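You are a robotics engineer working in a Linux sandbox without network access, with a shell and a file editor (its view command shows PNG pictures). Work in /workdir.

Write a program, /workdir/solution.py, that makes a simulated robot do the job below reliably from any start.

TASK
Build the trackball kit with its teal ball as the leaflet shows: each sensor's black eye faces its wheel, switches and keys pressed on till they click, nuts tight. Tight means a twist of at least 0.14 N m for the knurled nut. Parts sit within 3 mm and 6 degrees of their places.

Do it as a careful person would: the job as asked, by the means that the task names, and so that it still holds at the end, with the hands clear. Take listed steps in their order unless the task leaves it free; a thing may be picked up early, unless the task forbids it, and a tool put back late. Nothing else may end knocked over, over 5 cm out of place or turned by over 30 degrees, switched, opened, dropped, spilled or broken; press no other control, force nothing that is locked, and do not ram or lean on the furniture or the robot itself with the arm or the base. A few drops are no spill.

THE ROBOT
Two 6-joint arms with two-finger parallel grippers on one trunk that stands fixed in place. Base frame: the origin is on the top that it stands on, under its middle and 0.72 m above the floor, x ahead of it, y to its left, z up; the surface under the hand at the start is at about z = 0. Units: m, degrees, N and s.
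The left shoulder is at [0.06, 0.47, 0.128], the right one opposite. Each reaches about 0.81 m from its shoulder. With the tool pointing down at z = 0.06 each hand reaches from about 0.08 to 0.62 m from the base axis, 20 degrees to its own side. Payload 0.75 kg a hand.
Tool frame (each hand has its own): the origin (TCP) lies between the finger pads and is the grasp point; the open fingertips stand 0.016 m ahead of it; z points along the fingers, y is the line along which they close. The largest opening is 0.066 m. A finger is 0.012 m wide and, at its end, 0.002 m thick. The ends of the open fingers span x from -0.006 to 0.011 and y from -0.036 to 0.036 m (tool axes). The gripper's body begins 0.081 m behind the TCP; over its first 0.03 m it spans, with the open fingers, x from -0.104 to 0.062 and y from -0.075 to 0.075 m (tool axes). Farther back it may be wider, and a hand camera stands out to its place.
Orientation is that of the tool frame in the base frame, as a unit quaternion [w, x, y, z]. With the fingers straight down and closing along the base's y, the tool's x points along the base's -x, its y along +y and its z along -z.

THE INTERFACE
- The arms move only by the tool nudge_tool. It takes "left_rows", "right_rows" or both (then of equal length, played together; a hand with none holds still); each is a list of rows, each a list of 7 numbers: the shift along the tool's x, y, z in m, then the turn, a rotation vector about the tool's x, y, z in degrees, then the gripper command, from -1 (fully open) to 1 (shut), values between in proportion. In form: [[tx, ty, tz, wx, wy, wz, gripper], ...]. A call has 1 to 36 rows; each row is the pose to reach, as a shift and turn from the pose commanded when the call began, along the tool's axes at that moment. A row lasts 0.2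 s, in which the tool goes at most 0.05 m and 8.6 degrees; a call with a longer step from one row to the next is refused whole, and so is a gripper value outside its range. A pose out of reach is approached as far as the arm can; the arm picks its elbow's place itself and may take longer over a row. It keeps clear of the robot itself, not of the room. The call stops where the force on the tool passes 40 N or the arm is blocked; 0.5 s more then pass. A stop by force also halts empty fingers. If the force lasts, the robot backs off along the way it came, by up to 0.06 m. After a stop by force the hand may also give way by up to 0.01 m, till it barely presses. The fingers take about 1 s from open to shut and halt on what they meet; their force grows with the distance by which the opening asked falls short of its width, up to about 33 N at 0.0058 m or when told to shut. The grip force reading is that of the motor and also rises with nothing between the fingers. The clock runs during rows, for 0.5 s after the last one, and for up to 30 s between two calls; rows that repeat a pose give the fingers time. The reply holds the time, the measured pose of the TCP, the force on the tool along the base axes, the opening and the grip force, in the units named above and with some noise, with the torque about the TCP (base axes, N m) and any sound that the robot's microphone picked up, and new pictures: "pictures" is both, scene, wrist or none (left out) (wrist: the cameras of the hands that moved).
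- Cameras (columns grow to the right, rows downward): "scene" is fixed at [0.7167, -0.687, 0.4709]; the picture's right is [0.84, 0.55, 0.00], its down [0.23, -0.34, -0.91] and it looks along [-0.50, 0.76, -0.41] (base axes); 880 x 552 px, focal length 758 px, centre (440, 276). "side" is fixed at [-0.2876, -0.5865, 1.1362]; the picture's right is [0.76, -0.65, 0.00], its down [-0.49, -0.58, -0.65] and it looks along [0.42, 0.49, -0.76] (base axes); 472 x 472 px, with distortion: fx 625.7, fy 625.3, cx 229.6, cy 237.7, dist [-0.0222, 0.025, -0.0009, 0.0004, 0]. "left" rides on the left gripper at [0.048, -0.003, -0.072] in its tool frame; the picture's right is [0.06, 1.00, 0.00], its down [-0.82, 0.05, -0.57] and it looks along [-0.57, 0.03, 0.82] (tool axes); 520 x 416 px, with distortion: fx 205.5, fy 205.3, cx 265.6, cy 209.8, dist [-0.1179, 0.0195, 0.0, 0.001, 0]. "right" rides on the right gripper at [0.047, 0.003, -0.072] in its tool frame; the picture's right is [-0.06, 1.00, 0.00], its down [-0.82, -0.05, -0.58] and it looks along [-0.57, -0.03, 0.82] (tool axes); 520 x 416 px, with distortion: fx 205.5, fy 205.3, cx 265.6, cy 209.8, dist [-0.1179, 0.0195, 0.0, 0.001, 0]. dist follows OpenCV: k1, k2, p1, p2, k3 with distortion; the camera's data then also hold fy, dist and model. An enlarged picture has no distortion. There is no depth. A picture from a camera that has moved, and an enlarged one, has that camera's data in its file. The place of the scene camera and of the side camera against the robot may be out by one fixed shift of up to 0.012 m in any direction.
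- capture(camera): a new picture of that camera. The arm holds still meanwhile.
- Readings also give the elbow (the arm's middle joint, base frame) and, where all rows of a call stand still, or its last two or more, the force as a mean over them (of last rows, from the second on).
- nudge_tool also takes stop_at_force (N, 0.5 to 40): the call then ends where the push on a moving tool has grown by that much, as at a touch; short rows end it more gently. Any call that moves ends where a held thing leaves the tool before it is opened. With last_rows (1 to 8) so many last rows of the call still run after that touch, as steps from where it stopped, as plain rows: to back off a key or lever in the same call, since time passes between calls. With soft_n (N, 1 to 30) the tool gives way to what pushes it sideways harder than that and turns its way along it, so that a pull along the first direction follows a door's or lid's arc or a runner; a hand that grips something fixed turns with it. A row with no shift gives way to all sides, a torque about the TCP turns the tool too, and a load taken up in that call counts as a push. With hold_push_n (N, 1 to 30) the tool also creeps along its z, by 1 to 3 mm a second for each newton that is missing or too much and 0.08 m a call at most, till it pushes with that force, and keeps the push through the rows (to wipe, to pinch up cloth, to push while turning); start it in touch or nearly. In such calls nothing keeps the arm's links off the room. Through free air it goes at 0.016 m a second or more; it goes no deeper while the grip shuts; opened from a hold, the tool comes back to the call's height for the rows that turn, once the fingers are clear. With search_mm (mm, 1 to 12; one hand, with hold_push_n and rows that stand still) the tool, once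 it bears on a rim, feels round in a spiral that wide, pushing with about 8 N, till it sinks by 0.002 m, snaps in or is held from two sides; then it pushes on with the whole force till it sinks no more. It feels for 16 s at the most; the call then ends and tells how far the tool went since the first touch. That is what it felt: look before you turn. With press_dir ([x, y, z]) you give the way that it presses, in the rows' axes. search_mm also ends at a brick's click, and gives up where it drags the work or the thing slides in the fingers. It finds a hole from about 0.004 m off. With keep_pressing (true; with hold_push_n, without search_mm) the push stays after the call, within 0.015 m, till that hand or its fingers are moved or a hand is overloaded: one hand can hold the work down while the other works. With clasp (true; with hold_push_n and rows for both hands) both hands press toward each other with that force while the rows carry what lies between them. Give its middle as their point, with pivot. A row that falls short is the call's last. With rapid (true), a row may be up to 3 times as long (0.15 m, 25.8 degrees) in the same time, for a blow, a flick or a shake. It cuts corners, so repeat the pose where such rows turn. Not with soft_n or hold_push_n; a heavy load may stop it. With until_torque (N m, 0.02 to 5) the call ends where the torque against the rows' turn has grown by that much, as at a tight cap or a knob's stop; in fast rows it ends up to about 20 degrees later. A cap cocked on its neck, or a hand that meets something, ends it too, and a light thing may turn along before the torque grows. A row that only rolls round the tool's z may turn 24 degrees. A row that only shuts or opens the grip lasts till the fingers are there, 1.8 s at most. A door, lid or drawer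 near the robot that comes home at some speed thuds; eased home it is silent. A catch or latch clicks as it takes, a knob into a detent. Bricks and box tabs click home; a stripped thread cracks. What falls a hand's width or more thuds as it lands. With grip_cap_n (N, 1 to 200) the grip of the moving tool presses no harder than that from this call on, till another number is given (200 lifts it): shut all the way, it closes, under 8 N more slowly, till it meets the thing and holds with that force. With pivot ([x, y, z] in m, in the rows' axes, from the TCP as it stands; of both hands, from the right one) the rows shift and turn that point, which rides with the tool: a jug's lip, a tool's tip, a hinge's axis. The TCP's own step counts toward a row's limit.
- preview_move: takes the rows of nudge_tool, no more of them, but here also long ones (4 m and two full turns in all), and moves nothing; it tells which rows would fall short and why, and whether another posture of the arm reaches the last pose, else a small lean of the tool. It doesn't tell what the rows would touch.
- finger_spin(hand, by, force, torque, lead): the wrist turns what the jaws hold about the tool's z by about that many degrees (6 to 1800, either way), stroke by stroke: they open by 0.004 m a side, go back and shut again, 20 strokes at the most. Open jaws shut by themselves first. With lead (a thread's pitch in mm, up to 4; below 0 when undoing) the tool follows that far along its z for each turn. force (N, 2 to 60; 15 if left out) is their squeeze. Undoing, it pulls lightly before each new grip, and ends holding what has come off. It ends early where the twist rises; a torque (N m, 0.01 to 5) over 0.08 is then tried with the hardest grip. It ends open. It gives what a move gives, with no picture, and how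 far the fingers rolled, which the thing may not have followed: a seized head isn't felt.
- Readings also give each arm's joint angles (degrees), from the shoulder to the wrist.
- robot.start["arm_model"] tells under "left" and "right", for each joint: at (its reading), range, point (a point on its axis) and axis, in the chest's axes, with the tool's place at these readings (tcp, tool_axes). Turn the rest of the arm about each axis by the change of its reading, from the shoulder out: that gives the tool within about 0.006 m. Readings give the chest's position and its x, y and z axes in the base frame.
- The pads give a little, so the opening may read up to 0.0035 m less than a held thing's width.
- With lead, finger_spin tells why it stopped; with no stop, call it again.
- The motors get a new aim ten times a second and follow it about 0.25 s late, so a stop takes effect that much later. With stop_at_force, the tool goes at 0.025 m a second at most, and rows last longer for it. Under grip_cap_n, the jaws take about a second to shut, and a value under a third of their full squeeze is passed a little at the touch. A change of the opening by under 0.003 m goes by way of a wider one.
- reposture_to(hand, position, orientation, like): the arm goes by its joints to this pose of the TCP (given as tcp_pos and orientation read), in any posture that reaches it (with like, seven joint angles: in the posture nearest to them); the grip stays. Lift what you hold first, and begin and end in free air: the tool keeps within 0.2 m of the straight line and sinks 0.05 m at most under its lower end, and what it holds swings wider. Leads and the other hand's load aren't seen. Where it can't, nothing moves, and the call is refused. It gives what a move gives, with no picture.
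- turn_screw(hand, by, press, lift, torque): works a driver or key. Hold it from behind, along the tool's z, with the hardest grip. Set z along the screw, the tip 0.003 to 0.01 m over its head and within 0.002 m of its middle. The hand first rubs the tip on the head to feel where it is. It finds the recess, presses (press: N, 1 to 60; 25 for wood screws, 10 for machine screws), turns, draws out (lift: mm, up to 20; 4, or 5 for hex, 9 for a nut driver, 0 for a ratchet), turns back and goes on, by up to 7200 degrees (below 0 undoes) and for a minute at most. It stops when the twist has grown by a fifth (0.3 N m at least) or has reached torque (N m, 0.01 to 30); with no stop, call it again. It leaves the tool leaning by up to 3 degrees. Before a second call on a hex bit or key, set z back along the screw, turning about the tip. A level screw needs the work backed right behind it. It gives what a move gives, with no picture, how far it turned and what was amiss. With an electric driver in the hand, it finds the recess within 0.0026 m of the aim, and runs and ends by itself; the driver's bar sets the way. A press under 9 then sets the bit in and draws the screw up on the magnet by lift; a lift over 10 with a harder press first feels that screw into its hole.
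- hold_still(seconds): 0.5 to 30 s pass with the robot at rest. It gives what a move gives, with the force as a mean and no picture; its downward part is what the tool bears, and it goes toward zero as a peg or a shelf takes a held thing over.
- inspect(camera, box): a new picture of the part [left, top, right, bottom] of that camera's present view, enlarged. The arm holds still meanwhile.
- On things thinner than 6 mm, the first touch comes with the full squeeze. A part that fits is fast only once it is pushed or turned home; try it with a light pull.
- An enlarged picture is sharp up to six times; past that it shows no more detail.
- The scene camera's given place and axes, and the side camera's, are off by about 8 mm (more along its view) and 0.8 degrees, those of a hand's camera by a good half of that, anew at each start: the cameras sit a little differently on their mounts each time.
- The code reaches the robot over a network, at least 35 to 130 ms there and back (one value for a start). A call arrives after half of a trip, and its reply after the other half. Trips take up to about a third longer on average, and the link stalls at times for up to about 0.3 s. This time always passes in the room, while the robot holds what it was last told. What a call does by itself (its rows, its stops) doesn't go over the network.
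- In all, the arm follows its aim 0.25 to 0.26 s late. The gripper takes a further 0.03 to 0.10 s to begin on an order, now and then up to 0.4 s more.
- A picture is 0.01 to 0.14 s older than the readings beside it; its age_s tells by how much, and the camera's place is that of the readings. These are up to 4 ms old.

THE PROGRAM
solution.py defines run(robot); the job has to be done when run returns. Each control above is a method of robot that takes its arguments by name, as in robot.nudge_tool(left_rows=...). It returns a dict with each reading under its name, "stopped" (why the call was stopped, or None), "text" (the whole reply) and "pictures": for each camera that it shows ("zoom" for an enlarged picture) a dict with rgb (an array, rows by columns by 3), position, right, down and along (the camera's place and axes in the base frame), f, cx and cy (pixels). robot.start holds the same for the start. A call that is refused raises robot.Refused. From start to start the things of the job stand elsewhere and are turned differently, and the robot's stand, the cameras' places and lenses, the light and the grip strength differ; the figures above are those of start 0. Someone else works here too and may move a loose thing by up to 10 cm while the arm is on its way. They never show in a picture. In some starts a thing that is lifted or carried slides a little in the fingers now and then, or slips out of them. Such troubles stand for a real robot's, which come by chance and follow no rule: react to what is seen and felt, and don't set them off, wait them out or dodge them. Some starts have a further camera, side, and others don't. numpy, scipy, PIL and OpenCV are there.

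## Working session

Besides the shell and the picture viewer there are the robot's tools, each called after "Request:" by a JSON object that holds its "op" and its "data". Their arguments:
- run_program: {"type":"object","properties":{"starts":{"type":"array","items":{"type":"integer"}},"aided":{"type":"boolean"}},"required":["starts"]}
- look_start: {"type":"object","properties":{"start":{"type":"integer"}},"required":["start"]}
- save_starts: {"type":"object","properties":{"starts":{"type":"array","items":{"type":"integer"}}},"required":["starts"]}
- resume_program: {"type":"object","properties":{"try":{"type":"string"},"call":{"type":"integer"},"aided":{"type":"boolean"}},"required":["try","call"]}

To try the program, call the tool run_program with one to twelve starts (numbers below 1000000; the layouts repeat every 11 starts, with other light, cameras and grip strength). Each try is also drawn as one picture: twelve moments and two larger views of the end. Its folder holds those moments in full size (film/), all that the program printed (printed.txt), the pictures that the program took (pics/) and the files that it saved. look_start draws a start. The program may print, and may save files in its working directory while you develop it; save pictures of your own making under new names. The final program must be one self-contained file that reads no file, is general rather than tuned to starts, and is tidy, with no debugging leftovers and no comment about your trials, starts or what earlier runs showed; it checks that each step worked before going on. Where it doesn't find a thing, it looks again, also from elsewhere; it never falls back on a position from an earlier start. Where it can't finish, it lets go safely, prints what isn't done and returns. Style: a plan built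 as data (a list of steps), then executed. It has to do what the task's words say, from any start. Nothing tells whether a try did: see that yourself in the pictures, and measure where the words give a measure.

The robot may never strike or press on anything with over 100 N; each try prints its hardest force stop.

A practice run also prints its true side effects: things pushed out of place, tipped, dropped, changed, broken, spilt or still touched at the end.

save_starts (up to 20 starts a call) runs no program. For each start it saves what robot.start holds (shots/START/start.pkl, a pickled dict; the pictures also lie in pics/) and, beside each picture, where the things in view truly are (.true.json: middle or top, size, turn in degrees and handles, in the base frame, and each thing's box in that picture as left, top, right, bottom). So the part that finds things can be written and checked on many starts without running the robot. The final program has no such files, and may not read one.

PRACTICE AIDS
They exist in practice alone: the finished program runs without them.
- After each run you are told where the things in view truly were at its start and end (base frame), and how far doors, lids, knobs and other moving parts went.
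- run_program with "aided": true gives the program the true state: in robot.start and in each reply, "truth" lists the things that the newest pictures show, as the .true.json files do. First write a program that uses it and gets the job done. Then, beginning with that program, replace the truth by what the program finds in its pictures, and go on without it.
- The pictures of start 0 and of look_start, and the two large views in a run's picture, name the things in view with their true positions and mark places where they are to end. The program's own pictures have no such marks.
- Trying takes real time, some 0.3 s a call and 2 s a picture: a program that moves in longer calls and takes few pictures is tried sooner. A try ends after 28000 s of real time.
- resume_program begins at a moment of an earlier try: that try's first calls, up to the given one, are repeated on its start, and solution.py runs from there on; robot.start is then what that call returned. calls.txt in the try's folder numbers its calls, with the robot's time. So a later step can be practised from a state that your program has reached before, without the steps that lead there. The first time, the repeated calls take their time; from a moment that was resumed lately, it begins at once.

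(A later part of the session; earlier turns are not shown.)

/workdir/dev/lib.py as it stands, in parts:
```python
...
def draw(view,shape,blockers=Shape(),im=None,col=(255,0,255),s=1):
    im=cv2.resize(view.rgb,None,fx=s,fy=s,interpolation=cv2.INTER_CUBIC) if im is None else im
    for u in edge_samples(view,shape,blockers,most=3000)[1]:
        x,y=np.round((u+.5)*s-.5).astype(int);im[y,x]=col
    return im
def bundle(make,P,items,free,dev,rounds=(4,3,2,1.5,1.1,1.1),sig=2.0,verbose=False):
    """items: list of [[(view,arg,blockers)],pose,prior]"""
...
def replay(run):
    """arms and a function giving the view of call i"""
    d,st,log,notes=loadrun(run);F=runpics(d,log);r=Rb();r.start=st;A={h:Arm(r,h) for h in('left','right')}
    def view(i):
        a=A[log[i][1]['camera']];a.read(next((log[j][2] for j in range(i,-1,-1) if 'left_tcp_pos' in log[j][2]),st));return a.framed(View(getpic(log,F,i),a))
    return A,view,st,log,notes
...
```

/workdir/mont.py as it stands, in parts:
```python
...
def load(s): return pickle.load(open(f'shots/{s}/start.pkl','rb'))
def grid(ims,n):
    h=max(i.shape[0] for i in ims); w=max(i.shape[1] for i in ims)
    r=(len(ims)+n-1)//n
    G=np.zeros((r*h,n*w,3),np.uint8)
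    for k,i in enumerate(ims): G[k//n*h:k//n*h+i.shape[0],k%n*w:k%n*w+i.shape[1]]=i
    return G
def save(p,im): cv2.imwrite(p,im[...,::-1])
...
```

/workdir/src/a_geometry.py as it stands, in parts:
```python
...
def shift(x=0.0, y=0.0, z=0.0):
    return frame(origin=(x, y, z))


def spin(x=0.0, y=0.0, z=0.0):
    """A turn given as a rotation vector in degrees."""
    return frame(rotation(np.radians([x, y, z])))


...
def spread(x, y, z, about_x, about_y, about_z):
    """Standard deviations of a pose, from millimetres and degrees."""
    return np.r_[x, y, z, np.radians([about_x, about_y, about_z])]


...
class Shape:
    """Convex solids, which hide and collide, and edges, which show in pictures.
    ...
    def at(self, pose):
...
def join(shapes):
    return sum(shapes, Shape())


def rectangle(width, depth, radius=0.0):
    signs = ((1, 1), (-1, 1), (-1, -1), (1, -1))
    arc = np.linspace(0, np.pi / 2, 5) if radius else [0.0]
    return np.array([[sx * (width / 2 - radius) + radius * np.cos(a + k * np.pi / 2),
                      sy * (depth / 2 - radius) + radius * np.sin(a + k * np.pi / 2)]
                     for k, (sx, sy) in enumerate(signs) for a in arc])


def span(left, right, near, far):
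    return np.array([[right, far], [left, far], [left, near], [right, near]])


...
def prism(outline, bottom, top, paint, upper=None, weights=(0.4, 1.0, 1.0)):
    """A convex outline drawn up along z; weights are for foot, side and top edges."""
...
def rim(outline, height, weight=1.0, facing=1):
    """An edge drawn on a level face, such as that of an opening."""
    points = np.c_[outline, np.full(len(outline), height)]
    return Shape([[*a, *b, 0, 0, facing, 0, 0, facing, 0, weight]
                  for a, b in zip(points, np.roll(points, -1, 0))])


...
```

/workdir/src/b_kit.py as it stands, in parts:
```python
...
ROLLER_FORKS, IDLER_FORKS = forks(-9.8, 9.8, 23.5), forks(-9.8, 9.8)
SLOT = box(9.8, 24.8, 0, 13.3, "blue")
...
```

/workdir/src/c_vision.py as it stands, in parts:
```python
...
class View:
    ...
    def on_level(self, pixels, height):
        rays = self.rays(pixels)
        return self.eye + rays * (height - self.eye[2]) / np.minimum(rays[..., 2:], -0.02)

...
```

View /workdir/start0/pics/000_scene.png

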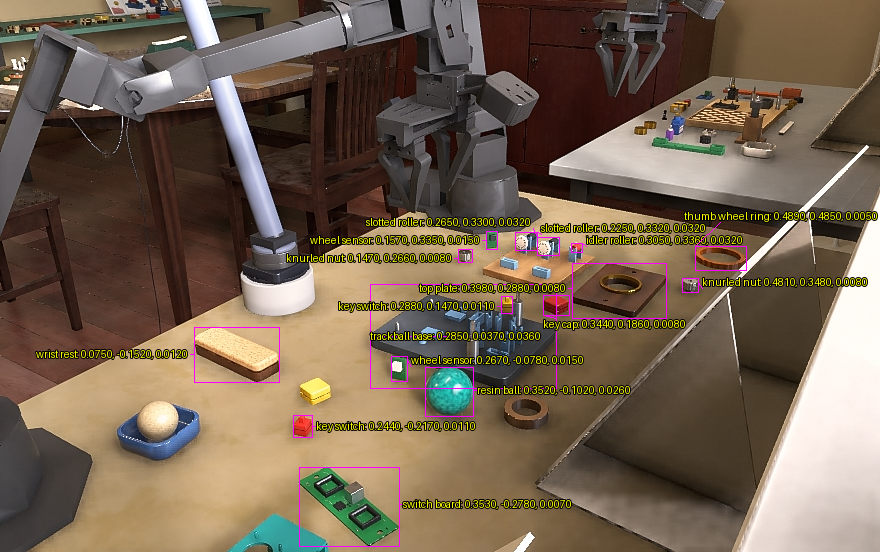

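```bash
cd /workdir; cat mont.py truths.py dev/cal1.py dev/col.py dev/e5.py; ls runs/011_start100 runs/011_start100/pics shots shots/0 shots/0/pics; ls v | head -100 | tr '\n' ' '
```

```text
import pickle,cv2,numpy as np,sys
def load(s): return pickle.load(open(f'shots/{s}/start.pkl','rb'))
def grid(ims,n):
    h=max(i.shape[0] for i in ims); w=max(i.shape[1] for i in ims)
    r=(len(ims)+n-1)//n
    G=np.zeros((r*h,n*w,3),np.uint8)
    for k,i in enumerate(ims): G[k//n*h:k//n*h+i.shape[0],k%n*w:k%n*w+i.shape[1]]=i
    return G
def save(p,im): cv2.imwrite(p,im[...,::-1])
if __name__=='__main__':
    D=[load(s) for s in range(11)]
    save('v/side.png',grid([d['pictures']['side']['rgb'] for d in D],4))
    save('v/scene.png',grid([d['pictures']['scene']['rgb'] for d in D[1:5]],2))
    for s,d in enumerate(D):
        print(s,d['left_tcp_pos'],d['right_tcp_pos'],d['chest position'],d['arm_model']['left']['point'][0],d['arm_model']['right']['point'][0],d['pictures']['scene']['position'],d['pictures']['side']['position'],d['pictures']['left']['f'],d['pictures']['left']['dist'],d['pictures']['left']['rgb'].shape)
import json,glob
def truth(s):
    T={}
    for f in glob.glob(f'shots/{s}/pics/*.true.json'):
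        for t in json.load(open(f))['things']:
            T[(t['name'],tuple(t.get('centre',t.get('top'))))]=t
    return sorted(T.values(),key=lambda t:t['name'])
if __name__=='__main__':
  for s in range(11):
    print('---',s)
    for t in truth(s): print('  ',t['name'],t['centre'],t['yaw'],t['tilt'],{k:v for k,v in t.items() if k not in('name','centre','yaw','tilt','size','box','foot_top_z')} or '')
from lib import *
out={};R=[];X=[]
for s in range(100,111):
    A,view,st,log,notes=replay(f'011_start{s}');t=st['truth'][0]
    base=shift(*np.array(t['centre'][:2])*1e3)@spin(z=t['yaw'])@shift(y=46.5);b0=base;S=[]
    for h,a in A.items():
        set_mount(a,[view(x[0]-1) for x in notes if x[1]=='fingers' and x[2]==h])
        if len(sys.argv)>1: a.finger_weight=whitener(a.finger_weight.T@a.finger_weight,spread(2,2,0,0,0,0))
        for x in notes:
            if x[1] in('base','leaflet') and x[2]==h:
                v=view(x[0]-1)
                f=max((refine([(v,BASE,Shape())],slide(v,BASE,base@spin(z=k),50)[1],spread(20,20,10,3,3,5),prior=base,blurs=(8,5,3,1.6,1.1)) for k in(-6,-3,0,3,6)),key=lambda f:f.quality)
                if f.quality>.45: S.append((v,f))
    base=adjust_arms(list(A.values()),S,base)
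    e=np.array([twist_between(base,v.arm.framed(v).camera@inverse(v.camera)@f.pose)*D57 for v,f in S]);R.append(e)
    X+=[twist_between(np.eye(4),a.finger_mount@inverse(a.mount))*D57 for a in A.values()]
    print(s,np.array([f.quality for v,f in S]),(twist_between(b0,base)*D57)[[0,1,5]],*[np.degrees(a.offsets).round(1) for a in A.values()])
    out[s]=base,{h:(a.offsets,a.mount) for h,a in A.items()}
print(np.vstack(R).std(0),np.mean(X,0),np.std(X,0))
if len(sys.argv)==1: pickle.dump(out,open('dev/cal1.pkl','wb'))
from lib import *
C=pickle.load(open('dev/cal1.pkl','rb'));import collections
K={'trackball base':(BASE,(0,-46.5,35.5)),'slotted roller':(ROLLER,(9.3,0,0)),'idler roller':(IDLER,(0,0,0)),'wheel sensor':(SENSOR,(0,0,14.5)),'top plate':(PLATE,(0,0,7.5)),'thumb wheel ring':(RING,(0,0,4.5)),'resin ball':(BALL,(0,0,0)),'switch board':(BOARD,(0,0,7.3)),'wrist rest':(REST,(0,0,12)),'knurled nut':(NUT,(0,0,7.5)),'key switch':(switch_shape('sw'),(0,0,10.5)),'key cap':(cap_shape('red'),(0,0,7.5))}
T=collections.defaultdict(list);rng=np.random.default_rng(0);Q=collections.defaultdict(list)
for s in range(100,111):
    A,view,st,log,notes=replay(f'011_start{s}')
    for h,a in A.items():
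        a.offsets,a.mount=C[s][1][h];V=[view(x[0]-1) for x in notes if x[1]=='survey' and x[2]==h]
        med=np.array([np.median(v.tones[:330:4,::4].reshape(-1,3),0) for v in V]);tt=np.median(np.array([v.tones[:330:4,::4] for v in V]).reshape(-1,3),0)
        if h=='left': print(tt,med[:,0])
        for v in V:
            T['all'].append(v.tones[:330:9,::9].reshape(-1,3)-tt)
            for t in st['truth']:
                S,mid=K[t['name']];P=shift(*np.array(t['centre'])*1e3)@spin(z=t['yaw'])@spin(x=t['tilt'] if 'sensor' in t['name'] else 0)@shift(*-np.array(mid))
                u=v.project(np.array(t['centre'])*1e3)
                if not v.shows(u,25) or u[1]>330: continue
                if S is not BALL:
                    f=refine([(v,S,Shape())],slide(v,S,P,16,cell=2)[1],spread(10,10,2,.5,.5,3),prior=P,blurs=(3,1.6,1.1));Q[t['name']].append([f.quality,*twist_between(P,f.pose)[:3]]);P=f.pose
                c=v.project(S.at(P).corners());px=rng.uniform(c.min(0),c.max(0),(600,2));px=px[v.shows(px)]
                W=S.at(P)+v.fingers;w=np.array([W.first_hit(v.eye,v.rays(px+d))[1] for d in([2,0],[-2,0],[0,2],[0,-2])]);pn=np.array([x[3] for x in W.solids]+['none'])[w]
                ok=(pn==pn[0]).all(0);to=pick_pixels(v.tones,px)-tt
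                for p in set(pn[0][ok])-{'none'}: T[p if 'nut' not in t['name'] or p=='finger' else 'nut'].append(to[ok&(pn[0]==p)])
T={k:np.vstack(v) for k,v in T.items()};pickle.dump(T,open('dev/tones.pkl','wb'))
ims=[]
for k,x in T.items():
    print(k,np.percentile(x,[5,50,95],axis=0).T.round(2).tolist().__repr__().replace('0000000000','')[:0],*[np.percentile(x[:,i],[5,50,95]).round(2) for i in range(3)])
im=np.full((600,1200,3),255,np.uint8)
cols=dict(all=(200,200,200),red=(255,0,0),sw=(200,200,0),green=(0,160,0),teal=(0,170,170),orange=(255,140,0),cork=(200,120,200),walnut=(100,50,0),brass=(150,150,0),nut=(0,0,255),blue=(120,170,255))
for k,c in cols.items():
    x=T[k][::max(1,len(T[k])//(6000 if k!='all' else 100000))]
    for o,j in((0,2),(600,0)): im[np.clip(300-x[:,j]*170,0,599).astype(int),o+np.clip(300+x[:,1]*170,0,599).astype(int)]=c
save('v/a.png',im)
for k,q in Q.items(): print(k,len(q),np.percentile(np.array(q)[:,0],[0,20,50]),np.mean(q,0)[1:],np.std(q,0)[1:])

def run(robot):
    A={h:Arm(robot,h) for h in('left','right')}
    for h,sg in (('left',1),('right',-1)):
        A[h].move(shift(300,sg*400,200)@DOWN)
    for h,sg in (('left',1),('right',-1)):
        a=A[h]
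        for y in (470,310,150):
            a.move(shift(300,sg*y,200)@spin(z=90*sg)@DOWN);a.settle()
            for x in (30,250):
                robot.inspect(camera=h,box=[x,0,x+250,200]);robot.note('survey',h)
        for w in (66,30,6):
            a.set_opening(w);a.settle()
            robot.inspect(camera=h,box=[170,120,370,280]);robot.note('fingers',h,a.width)
        a.grip=-1
        for yaw,p in ((0,(340,30,120)),(90,(310,20,100)),(170,(280,20,110))):
            T=shift(p[0],sg*p[1],p[2])@spin(z=-sg*yaw)@DOWN
            a.move(T);a.settle()
            robot.inspect(camera=h,box=[110,0,420,248]);robot.note('base',h)
        a.move(shift(300,sg*100,180)@DOWN);a.settle()
        robot.inspect(camera=h,box=[70,80,460,392]);robot.note('leaflet',h)
        rng=np.random.default_rng(1)
        T0=shift(300,sg*(0 if sg<0 else 250),130)@spin(z=-sg*60)@DOWN
        a.move(T0)
        for i in range(14):
            T=displaced(T0,rng.normal(size=6)*[2,2,4,.01,.01,.02]) if i%2==0 else T
            q0=a.angles.copy();l0=a.lead.copy();a.move(T);robot.note('fine',h,twist_between(T,a.pose),q0,l0,a.angles.copy(),a.links.solve(T))
        a.move(shift(300,sg*400,200)@DOWN)
    a=A['right' if robot.start['pictures']['scene']['position'][1]<0 else 'left']
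    s=robot.start['pictures']['scene'];C=camera_pose(s)
    if abs(s['position'][0]-.3)<.4:
        p=np.array([300,-200 if a.side=='right' else 200,250]);d=unit(p-C[:3,3]);z=unit(np.array([0,0,-1])+d*d[2])
        R=frame(np.array([-d,np.cross(z,-d),z]).T,p)
        for k in (0,90):
          if a.links.leeway(a.links.solve(R@spin(z=k)))>0:
            a.move(R@spin(z=k));a.set_opening(20)
            for back,w in ((20,75),(100,180)):
                u=View(s,C).project(p-z*back);robot.inspect(camera='scene',box=[int(u[0]-w),int(max(0,u[1]-w)),int(u[0]+w),int(u[1]+w)]);robot.note('hand',a.side,a.pose)
runs/011_start100:
calls.txt
film
film.png
log.pkl
pics
printed.txt
solution.py

runs/011_start100/pics:
000_left.json
000_left.png
000_right.json
000_right.png
000_scene.json
000_scene.png
000_side.json
000_side.png
006_zoom.json
006_zoom.png
007_zoom.json
007_zoom.png
010_zoom.json
010_zoom.png
011_zoom.json
011_zoom.png
015_zoom.json
015_zoom.png
016_zoom.json
016_zoom.png
019_zoom.json
019_zoom.png
022_zoom.json
022_zoom.png
026_zoom.json
026_zoom.png
029_zoom.json
029_zoom.png
033_zoom.json
033_zoom.png
037_zoom.json
037_zoom.png
042_zoom.json
042_zoom.png
064_zoom.json
064_zoom.png
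065_zoom.json
065_zoom.png
069_zoom.json
069_zoom.png
070_zoom.json
070_zoom.png
073_zoom.json
073_zoom.png
074_zoom.json
074_zoom.png
078_zoom.json
078_zoom.png
081_zoom.json
081_zoom.png
084_zoom.json
084_zoom.png
088_zoom.json
088_zoom.png
092_zoom.json
092_zoom.png
095_zoom.json
095_zoom.png
100_zoom.json
100_zoom.png
122_zoom.json
122_zoom.png
123_zoom.json
123_zoom.png
127_zoom.json
127_zoom.png
128_zoom.json
128_zoom.png

shots:
0
1
10
11
12
13
14
15
16
17
18
19
2
20
21
22
23
24
25
26
27
28
29
3
30
4
5
6
7
8
9

shots/0:
pics
start.pkl

shots/0/pics:
000_left.json
000_left.png
000_left.true.json
000_right.json
000_right.png
000_right.true.json
000_scene.json
000_scene.png
000_scene.true.json
000_side.json
000_side.png
000_side.true.json
a.png b.png c.png scene.png side.png 
```

```bash
cd /workdir; cat > dev/t1.py <<'E'
from lib import *
s=int(sys.argv[1])
A,view,st,log,notes=replay(f'011_start{s}')
V=[view(x[0]-1) for x in notes if x[1]=='survey']
save('v/a.png',grid([cv2.resize(v.rgb,None,fx=.75,fy=.75,interpolation=cv2.INTER_AREA) for v in V],4))
for v in V[:2]: print(v.focal,v.centre,v.eye,v.on_level(np.array([[0,0],[520,0],[520,416],[0,416]]),0))
E
python dev/t1.py 100; python truths.py | cut -c1-80 | awk '{printf "%s;", $0} /---/{print ""}' | sed 's/  */ /g; s/wheel sensor/S/g; s/slotted roller/Ro/g; s/idler roller/I/g; s/knurled nut/N/g; s/key switch/Sw/g; s/key cap/C/g; s/resin ball/Ba/g; s/switch board/Bo/g; s/thumb wheel ring/Ri/g; s/top plate/P/g; s/trackball base/B/g; s/wrist rest/W/g; s/0\.//g'
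```

```text
349.6 [489.8 433.4] [299.69 421.96 271.02] [[553.33 357.18   0.  ]
 [289.62 341.16   0.  ]
 [262.32 588.04   0.  ]
 [736.1  617.39   0.  ]]
351.6 [ 33.5 433.5] [299.69 421.96 271.02] [[ 321.79  343.9     0.  ]
 [  59.49  327.96    0.  ]
 [-149.19  562.55    0.  ]
 [ 320.07  591.62    0.  ]]
--- 0;
 I [305, 336, 032] -93.0 0 ; C [344, 186, 008] -106.0 0 ; Sw [244, -217, 011] -164.0 0 ; Sw [288, 147, 011] 128.0 0 ; N [147, 266, 008] -159.0 0 ; N [481, 348, 008] -83.0 0 ; Ba [352, -102, 026] -174.0 0 ; Ro [225, 332, 032] -93.0 0 ; Ro [265, 33, 032] -93.0 0 ; Bo [353, -278, 007] -15.0 0 ; Ri [489, 485, 005] 52.0 0 ; P [398, 288, 008] -90 0 ; B [285, 037, 036] -89.0 0 ; S [267, -078, 015] -75.0 0 ; S [157, 335, 015] 139.0 0 ; W [075, -152, 012] 176.0 0 ;--- 1;
 I [317, 218, 032] -90 0 ; C [146, 007, 008] -122.0 0 ; Sw [368, 16, 011] 178.0 0 ; Sw [281, -135, 011] -155.0 0 ; N [093, -034, 008] -136.0 0 ; N [129, 234, 008] 99.0 0 ; Ba [406, -171, 033] -77.0 0 ; Ro [237, 209, 032] -90 0 ; Ro [277, 209, 032] -90 0 ; Bo [058, -144, 007] 117.0 0 ; Ri [438, 382, 005] 137.0 0 ; P [495, 228, 008] 165.0 0 ; B [305, 0, 036] -90 0 ; S [485, 217, 015] 40 180 ; S [304, -205, 015] -85.0 0 ; W [4, -361, 012] 120 0 ;--- 2;
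 I [315, 255, 032] -83.0 0 ; C [493, -267, 008] 46.0 0 ; Sw [241, -123, 011] 108.0 0 ; Sw [316, -295, 011] 102.0 0 ; N [124, 14, 008] 26.0 0 ; N [113, 085, 008] -105.0 0 ; Ba [268, -189, 026] -94.0 0 ; Ro [237, 235, 032] -83.0 0 ; Ro [276, 24, 032] -83.0 0 ; Bo [126, -032, 007] -60 0 ; Ri [417, 353, 005] 33.0 0 ; P [417, 164, 008] -86.0 0 ; B [295, -009, 036] -93.0 0 ; S [32, 342, 015] 125.0 0 ; S [182, 286, 015] 93.0 0 ; W [348, -181, 012] -83.0 0 ;--- 3;
 I [256, 255, 032] -81.0 0 ; C [39, -249, 008] 21.0 0 ; Sw [407, 079, 011] -24.0 0 ; Sw [292, -119, 011] -35.0 0 ; N [396, 286, 008] 68.0 0 ; N [109, 103, 008] 0 0 ; Ba [201, -17, 026] 60 0 ; Ro [179, 233, 032] -81.0 0 ; Ro [218, 239, 032] -81.0 0 ; Bo [046, -113, 007] 165.0 0 ; Ri [503, 271, 005] -142.0 0 ; P [362, 18, 008] -90 0 ; B [283, -001, 036] -91.0 0 ; S [295, -173, 015] 130 0 ; S [374, 123, 025] 170 0 ; W [079, -258, 012] 154.0 0 ;--- 4;
 I [314, 292, 032] -93.0 0 ; C [31, -17, 008] 155.0 0 ; Sw [338, -042, 011] 12.0 0 ; Sw [439, 052, 011] 165.0 0 ; N [164, 21, 008] 144.0 0 ; N [609, 363, 008] 25.0 0 ; Ba [332, -103, 026] 12.0 0 ; Ro [234, 286, 032] -93.0 0 ; Ro [274, 284, 032] -93.0 0 ; Bo [118, 122, 007] 88.0 0 ; Ri [288, 383, 005] 177.0 0 ; P [44, 297, 008] -95.0 0 ; B [311, 08, 036] -90 0 ; S [217, -032, 015] -172.0 0 ; S [42, 368, 025] -24.0 0 ; W [408, -241, 012] -177.0 0 ;--- 5;
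 I [325, 255, 032] -91.0 0 ; C [118, 102, 008] 105.0 0 ; Sw [452, -069, 011] 55.0 0 ; Sw [248, 106, 011] 139.0 0 ; N [161, 26, 008] 34.0 0 ; N [231, 333, 008] -134.0 0 ; Ba [1, -144, 026] -162.0 0 ; Ro [244, 247, 032] -91.0 0 ; Ro [284, 246, 032] -91.0 0 ; Bo [153, -219, 007] 7.0 0 ; Ri [284, 441, 005] 168.0 0 ; P [473, 246, 008] -130 0 ; B [295, -015, 036] -90 0 ; S [13, 267, 015] 73.0 0 ; S [431, 013, 015] 171.0 0 ; W [404, -352, 012] 24.0 0 ;--- 6;
 I [322, 257, 032] -78.0 0 ; C [412, 196, 008] -133.0 0 ; Sw [058, -049, 011] -59.0 0 ; Sw [344, -192, 011] -74.0 0 ; N [469, 192, 008] 115.0 0 ; N [214, 351, 008] -178.0 0 ; Ba [293, -249, 026] 14.0 0 ; Ro [246, 231, 032] -78.0 0 ; Ro [285, 239, 032] -78.0 0 ; Bo [136, -22, 007] -19.0 0 ; Ri [368, 445, 005] 13.0 0 ; P [101, 263, 008] -107.0 0 ; B [305, -035, 036] 1.0 0 ; S [412, 353, 015] 27.0 0 ; S [138, 087, 015] -47.0 0 ; W [425, -296, 012] 123.0 0 ;--- 7;
 I [23, 278, 032] -54.0 0 ; C [437, -24, 008] 74.0 0 ; Sw [179, 006, 011] 28.0 0 ; Sw [304, -222, 011] 93.0 0 ; N [191, -088, 008] -54.0 0 ; N [173, 371, 008] -156.0 0 ; Ba [333, -139, 026] 134.0 0 ; Ro [171, 223, 032] -54.0 0 ; Ro [203, 246, 032] -54.0 0 ; Bo [126, -101, 007] -90 0 ; Ri [293, 427, 005] 28.0 0 ; P [428, 209, 008] -89.0 0 ; B [331, 007, 036] -88.0 0 ; S [255, -111, 015] 117.0 0 ; S [404, 153, 025] 115.0 0 ; W [149, -242, 012] -62.0 0 ;--- 8;
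 I [285, 213, 032] -76.0 0 ; C [465, -313, 008] -52.0 0 ; Sw [406, -24, 011] 127.0 0 ; Sw [475, -052, 011] -141.0 0 ; N [083, 139, 008] 29.0 0 ; N [142, 153, 008] -144.0 0 ; Ba [428, -17, 033] -85.0 0 ; Ro [209, 185, 032] -76.0 0 ; Ro [248, 194, 032] -76.0 0 ; Bo [147, -085, 007] 78.0 0 ; Ri [367, 394, 005] 23.0 0 ; P [447, 214, 008] -107.0 0 ; B [305, -02, 036] -87.0 0 ; S [436, 062, 015] 124.0 0 ; S [393, 323, 015] -138.0 0 ; W [135, -218, 012] 156.0 0 ;--- 9;
 I [297, 31, 032] -90 0 ; C [232, 155, 008] 146.0 0 ; Sw [139, -006, 011] 129.0 0 ; Sw [164, 146, 011] 115.0 0 ; N [118, 351, 008] -81.0 0 ; N [309, 505, 008] 101.0 0 ; Ba [427, -137, 026] 145.0 0 ; Ro [217, 301, 032] -90 0 ; Ro [257, 301, 032] -90 0 ; Bo [181, -089, 007] 85.0 0 ; Ri [499, 476, 005] 44.0 0 ; P [389, 294, 008] -84.0 0 ; B [355, 078, 036] 176.0 0 ; S [178, 309, 015] 102.0 0 ; S [489, 365, 015] 36.0 0 ; W [32, -196, 012] 91.0 0 ;--- 10;
 I [272, 216, 032] -87.0 0 ; C [345, -19, 008] -7.0 0 ; Sw [176, 044, 011] -90 0 ; Sw [323, 093, 011] 81.0 0 ; N [324, 329, 008] 92.0 0 ; N [074, -001, 008] -120 0 ; Ba [282, -154, 026] -158.0 0 ; Ro [192, 203, 032] -87.0 0 ; Ro [232, 204, 032] -87.0 0 ; Bo [225, -296, 007] -155.0 0 ; Ri [488, 318, 005] -4.0 0 ; P [424, 155, 008] -86.0 0 ; B [311, -02, 036] -90 0 ; S [326, 271, 015] 20 0 ; S [224, 371, 015] 164.0 0 ; W [055, -206, 012] 38.0 0 ;
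```

View /workdir/v/a.png

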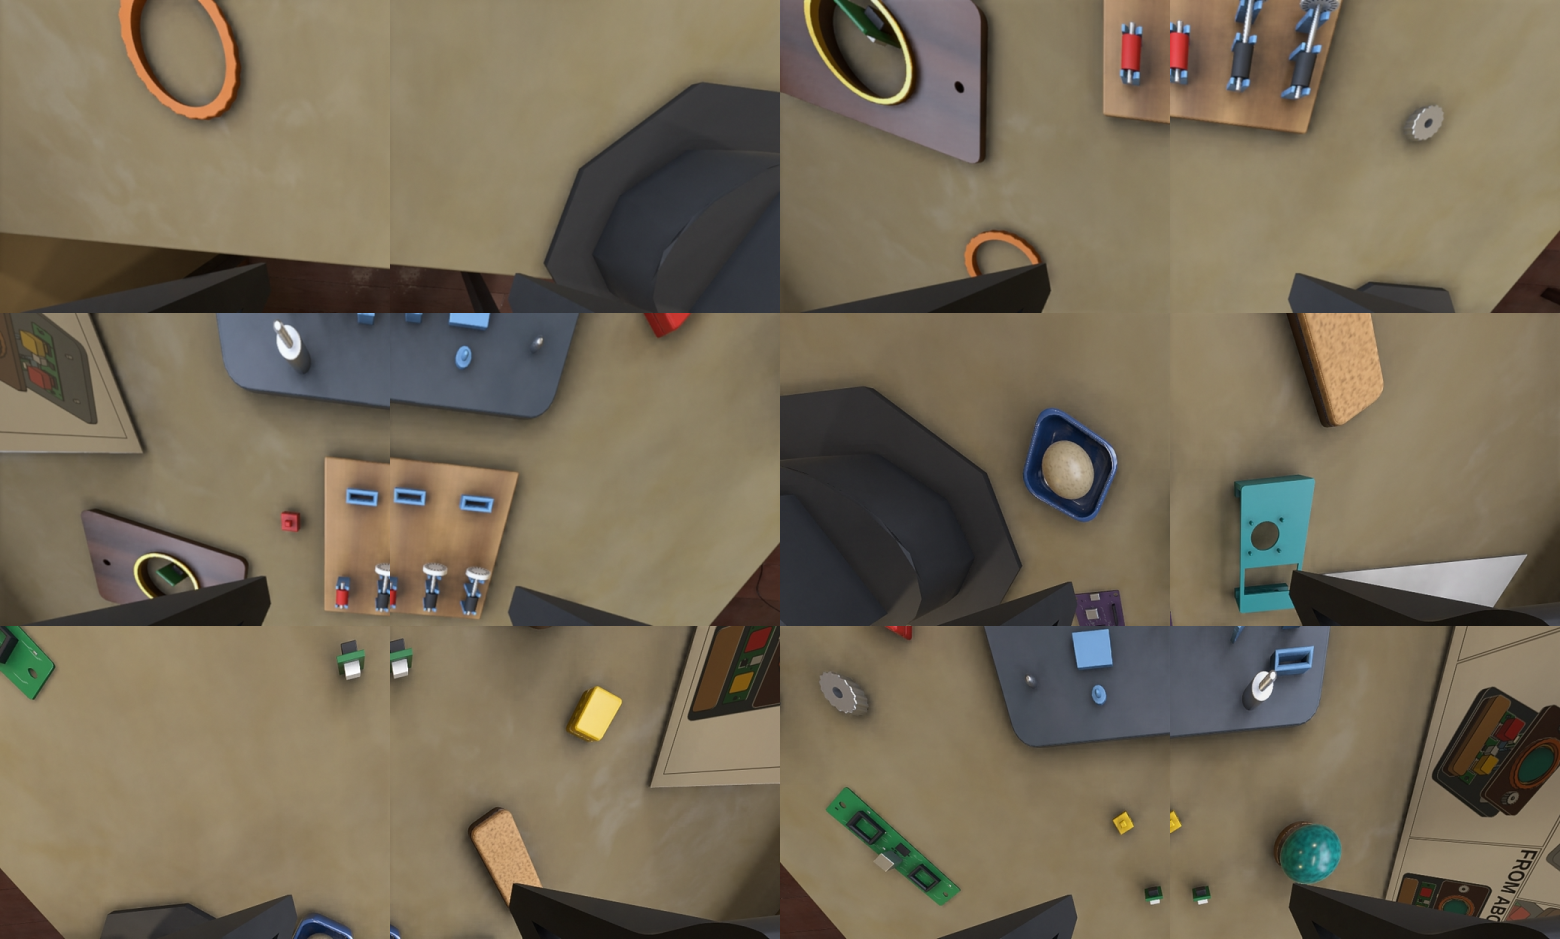

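```bash
cd /workdir; cat > src/f_paints.py <<'E'


# ---------------------------------------------------------------- telling things by their paint

TABLE_TONE = np.float32([0, 0.085, 0.26])
PAINTS = {  # ranges of hue, vividness and lightness against the table
    "red": ((5, 46), (0.38, 9), (-9, 9)),
    "orange": ((50, 70), (0.62, 9), (-9, 9)),
    "yellow": ((73, 100), (0.5, 9), (-9, 9)),
    "green": ((120, 191), (0.17, 9), (-9, 9)),
    "teal": ((185, 217), (0.25, 9), (-9, 9)),
    "blue": ((217, 255), (0.25, 9), (-9, 9)),
    "cork": ((52, 69), (0.34, 0.66), (-0.2, 9)),
    "walnut": ((-75, 60), (0.06, 0.55), (-9, 0.2)),
    "steel": ((-90, 270), (0, 0.15), (-0.45, 9)),
    "table": ((62, 95), (0.15, 0.42), (-0.6, 0.4)),
}


def paint_mask(view, paint):
    if "colours" not in view.cache:
        tones = cv2.GaussianBlur(view.tones, (0, 0), 0.8) - view.arm.table_tone + TABLE_TONE
        light, a, b = np.moveaxis(tones, -1, 0)
        view.cache["colours"] = (np.degrees(np.arctan2(b, a)) + 90) % 360 - 90, np.hypot(a, b), light
    return np.all([(low <= value) & (value < high)
                   for value, (low, high) in zip(view.cache["colours"], PAINTS[paint])], axis=0)
E
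cat > dev/t1.py <<'E'
from lib import *
COL=dict(table=(255,255,255),walnut=(110,50,0),cork=(220,170,200),steel=(130,130,130),red=(255,0,0),orange=(255,140,0),yellow=(230,230,0),green=(0,170,0),teal=(0,200,200),blue=(60,90,255))
def lab(v):
    im=np.zeros_like(v.rgb)
    for k,c in COL.items(): im[paint_mask(v,k)]=c
    return im
if __name__=='__main__':
  ims=[]
  for s in map(int,sys.argv[1:]):
    A,view,st,log,notes=replay(f'011_start{s}')
    for h,a in A.items():
        V=[view(x[0]-1) for x in notes if x[1]=='survey' and x[2]==h]
        a.table_tone=np.median(np.array([v.tones[:330:4,::4] for v in V]).reshape(-1,3),0)
        ims+=[cv2.resize(lab(v),None,fx=.4,fy=.4,interpolation=cv2.INTER_AREA) for v in V[2:]]
  save('v/a.png',grid(ims,8))
E
python dev/t1.py 100 101 102 103 104 105 107
```

```text
(no output)
```

View /workdir/v/a.png

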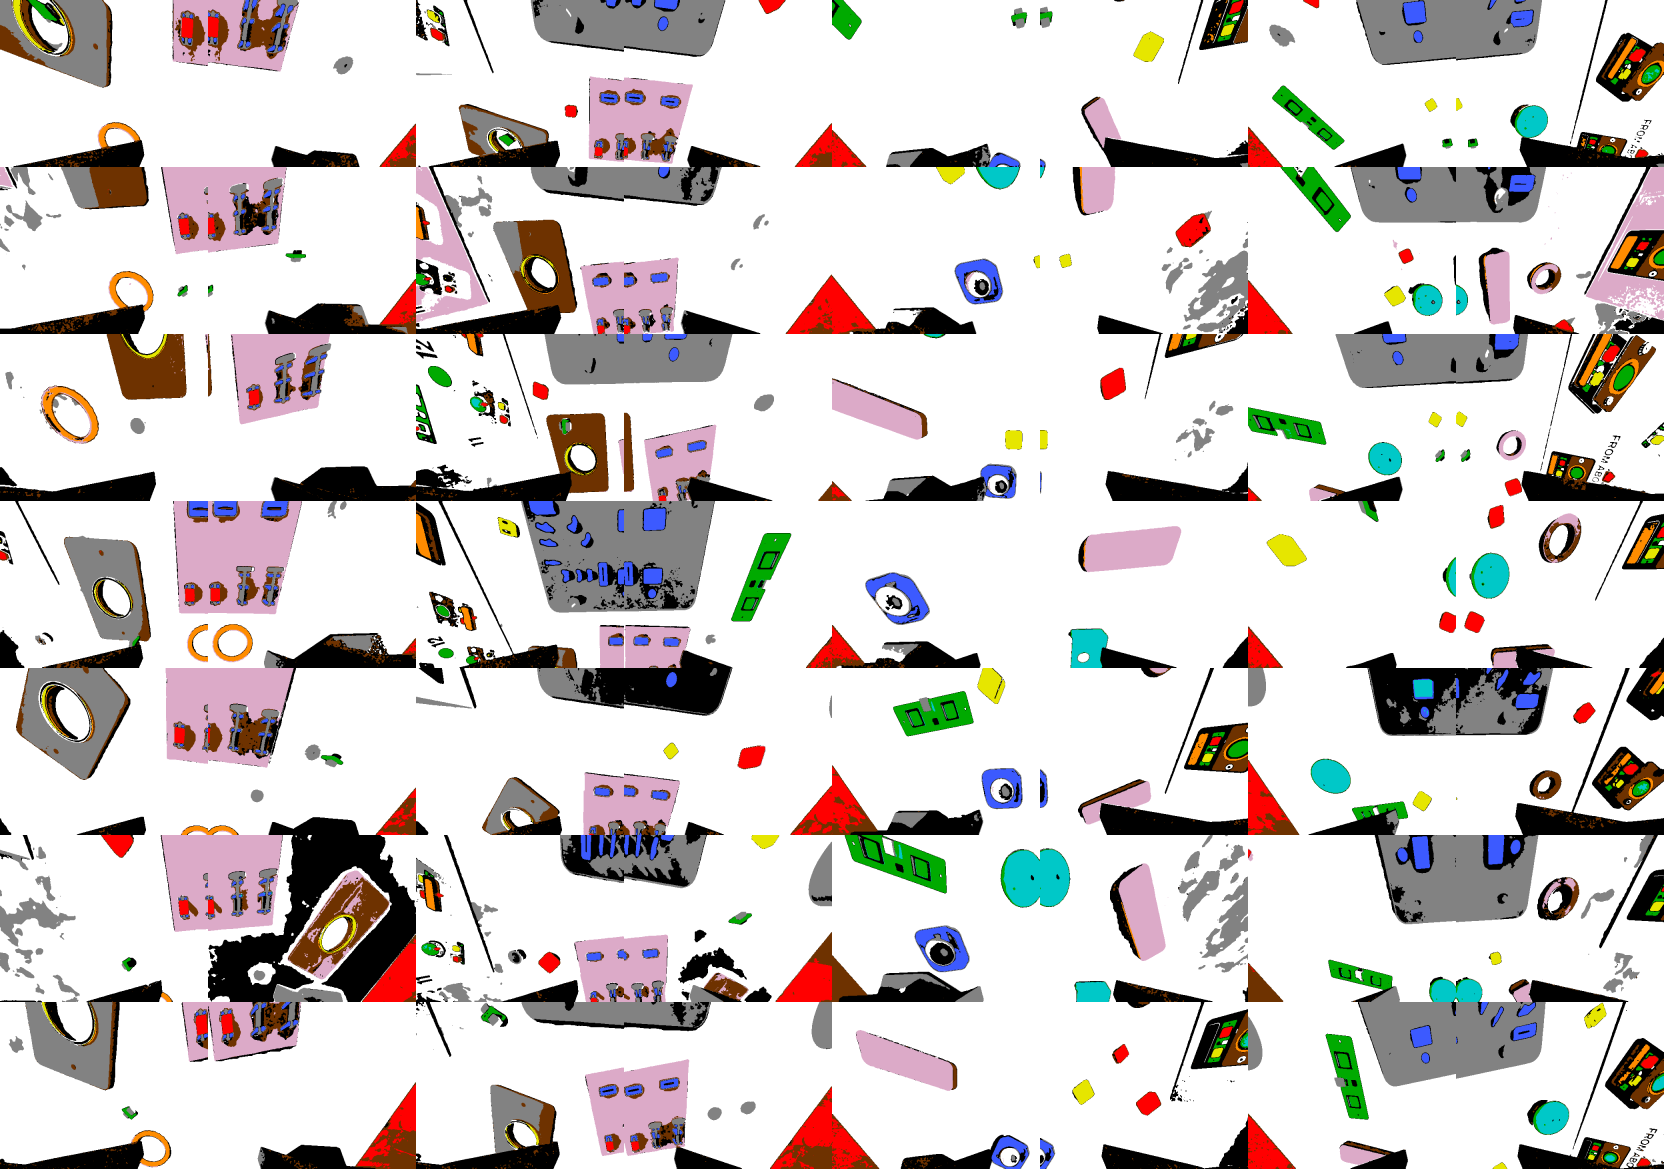

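```bash
cd /workdir; cat > dev/t2.py <<'E'
from lib import *
C=pickle.load(open('dev/cal1.pkl','rb'))
def make(P):
    return (prism(span(P['x0'],P['x1'],-P['w'],P['w']),0,P['h'],'cork')+join(f.at(shift(0,y,P['h']+20)) for f,y in((ROLLER_FORKS,-40),(ROLLER_FORKS,0),(IDLER_FORKS,40)))
      +join((SLOT+rim(rectangle(P['iw'],P['il']),13.3)).at(shift(P['sx'],y,P['h'])) for y in(P['sy0'],P['sy1'])))
P=dict(x0=-28,x1=98,w=62,h=12,sx=70,sy0=-35,sy1=35,iw=5,il=20)
items=[]
for s in range(100,111):
    A,view,st,log,notes=replay(f'011_start{s}');a=A['left'];a.offsets,a.mount=C[s][1]['left']
    t=[t for t in st['truth'] if t['name']=='idler roller'][0];T=shift(*np.array(t['centre'][:2])*1e3)@spin(z=t['yaw'])@shift(y=-40)
    V=[view(x[0]-1) for x in notes if x[1]=='survey' and x[2]=='left']
    for vv in (V[2:4],V[4:6]): items.append([[(v,None,Shape()) for v in vv],T,T])
P=bundle(make,P,items,['x0','x1','w','sx','sy0','sy1'],spread(3,3,2,.5,.5,2),rounds=(12,10,8,5,3,2),sig=20)
P=bundle(make,P,items,list(P),spread(3,3,2,.5,.5,2),rounds=(2,1.5,1.1),sig=5)
save('v/a.png',grid([draw(v,make(P).at(it[1])) for it in items[:2] for v,_,_ in it[0]],2))
E
python dev/t2.py
```

```text
q 0.65 0.55 {'x0': -29.76, 'x1': 106.56, 'w': 59.21, 'h': 12.0, 'sx': 81.53, 'sy0': -27.69, 'sy1': 28.01, 'iw': 5.0, 'il': 20.0} loose {}
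q 0.68 0.55 {'x0': -29.57, 'x1': 108.02, 'w': 59.52, 'h': 10.29, 'sx': 83.44, 'sy0': -27.72, 'sy1': 28.0, 'iw': 4.11, 'il': 19.34} loose {'x1': 0.16, 'h': 0.38, 'il': 0.27}
```

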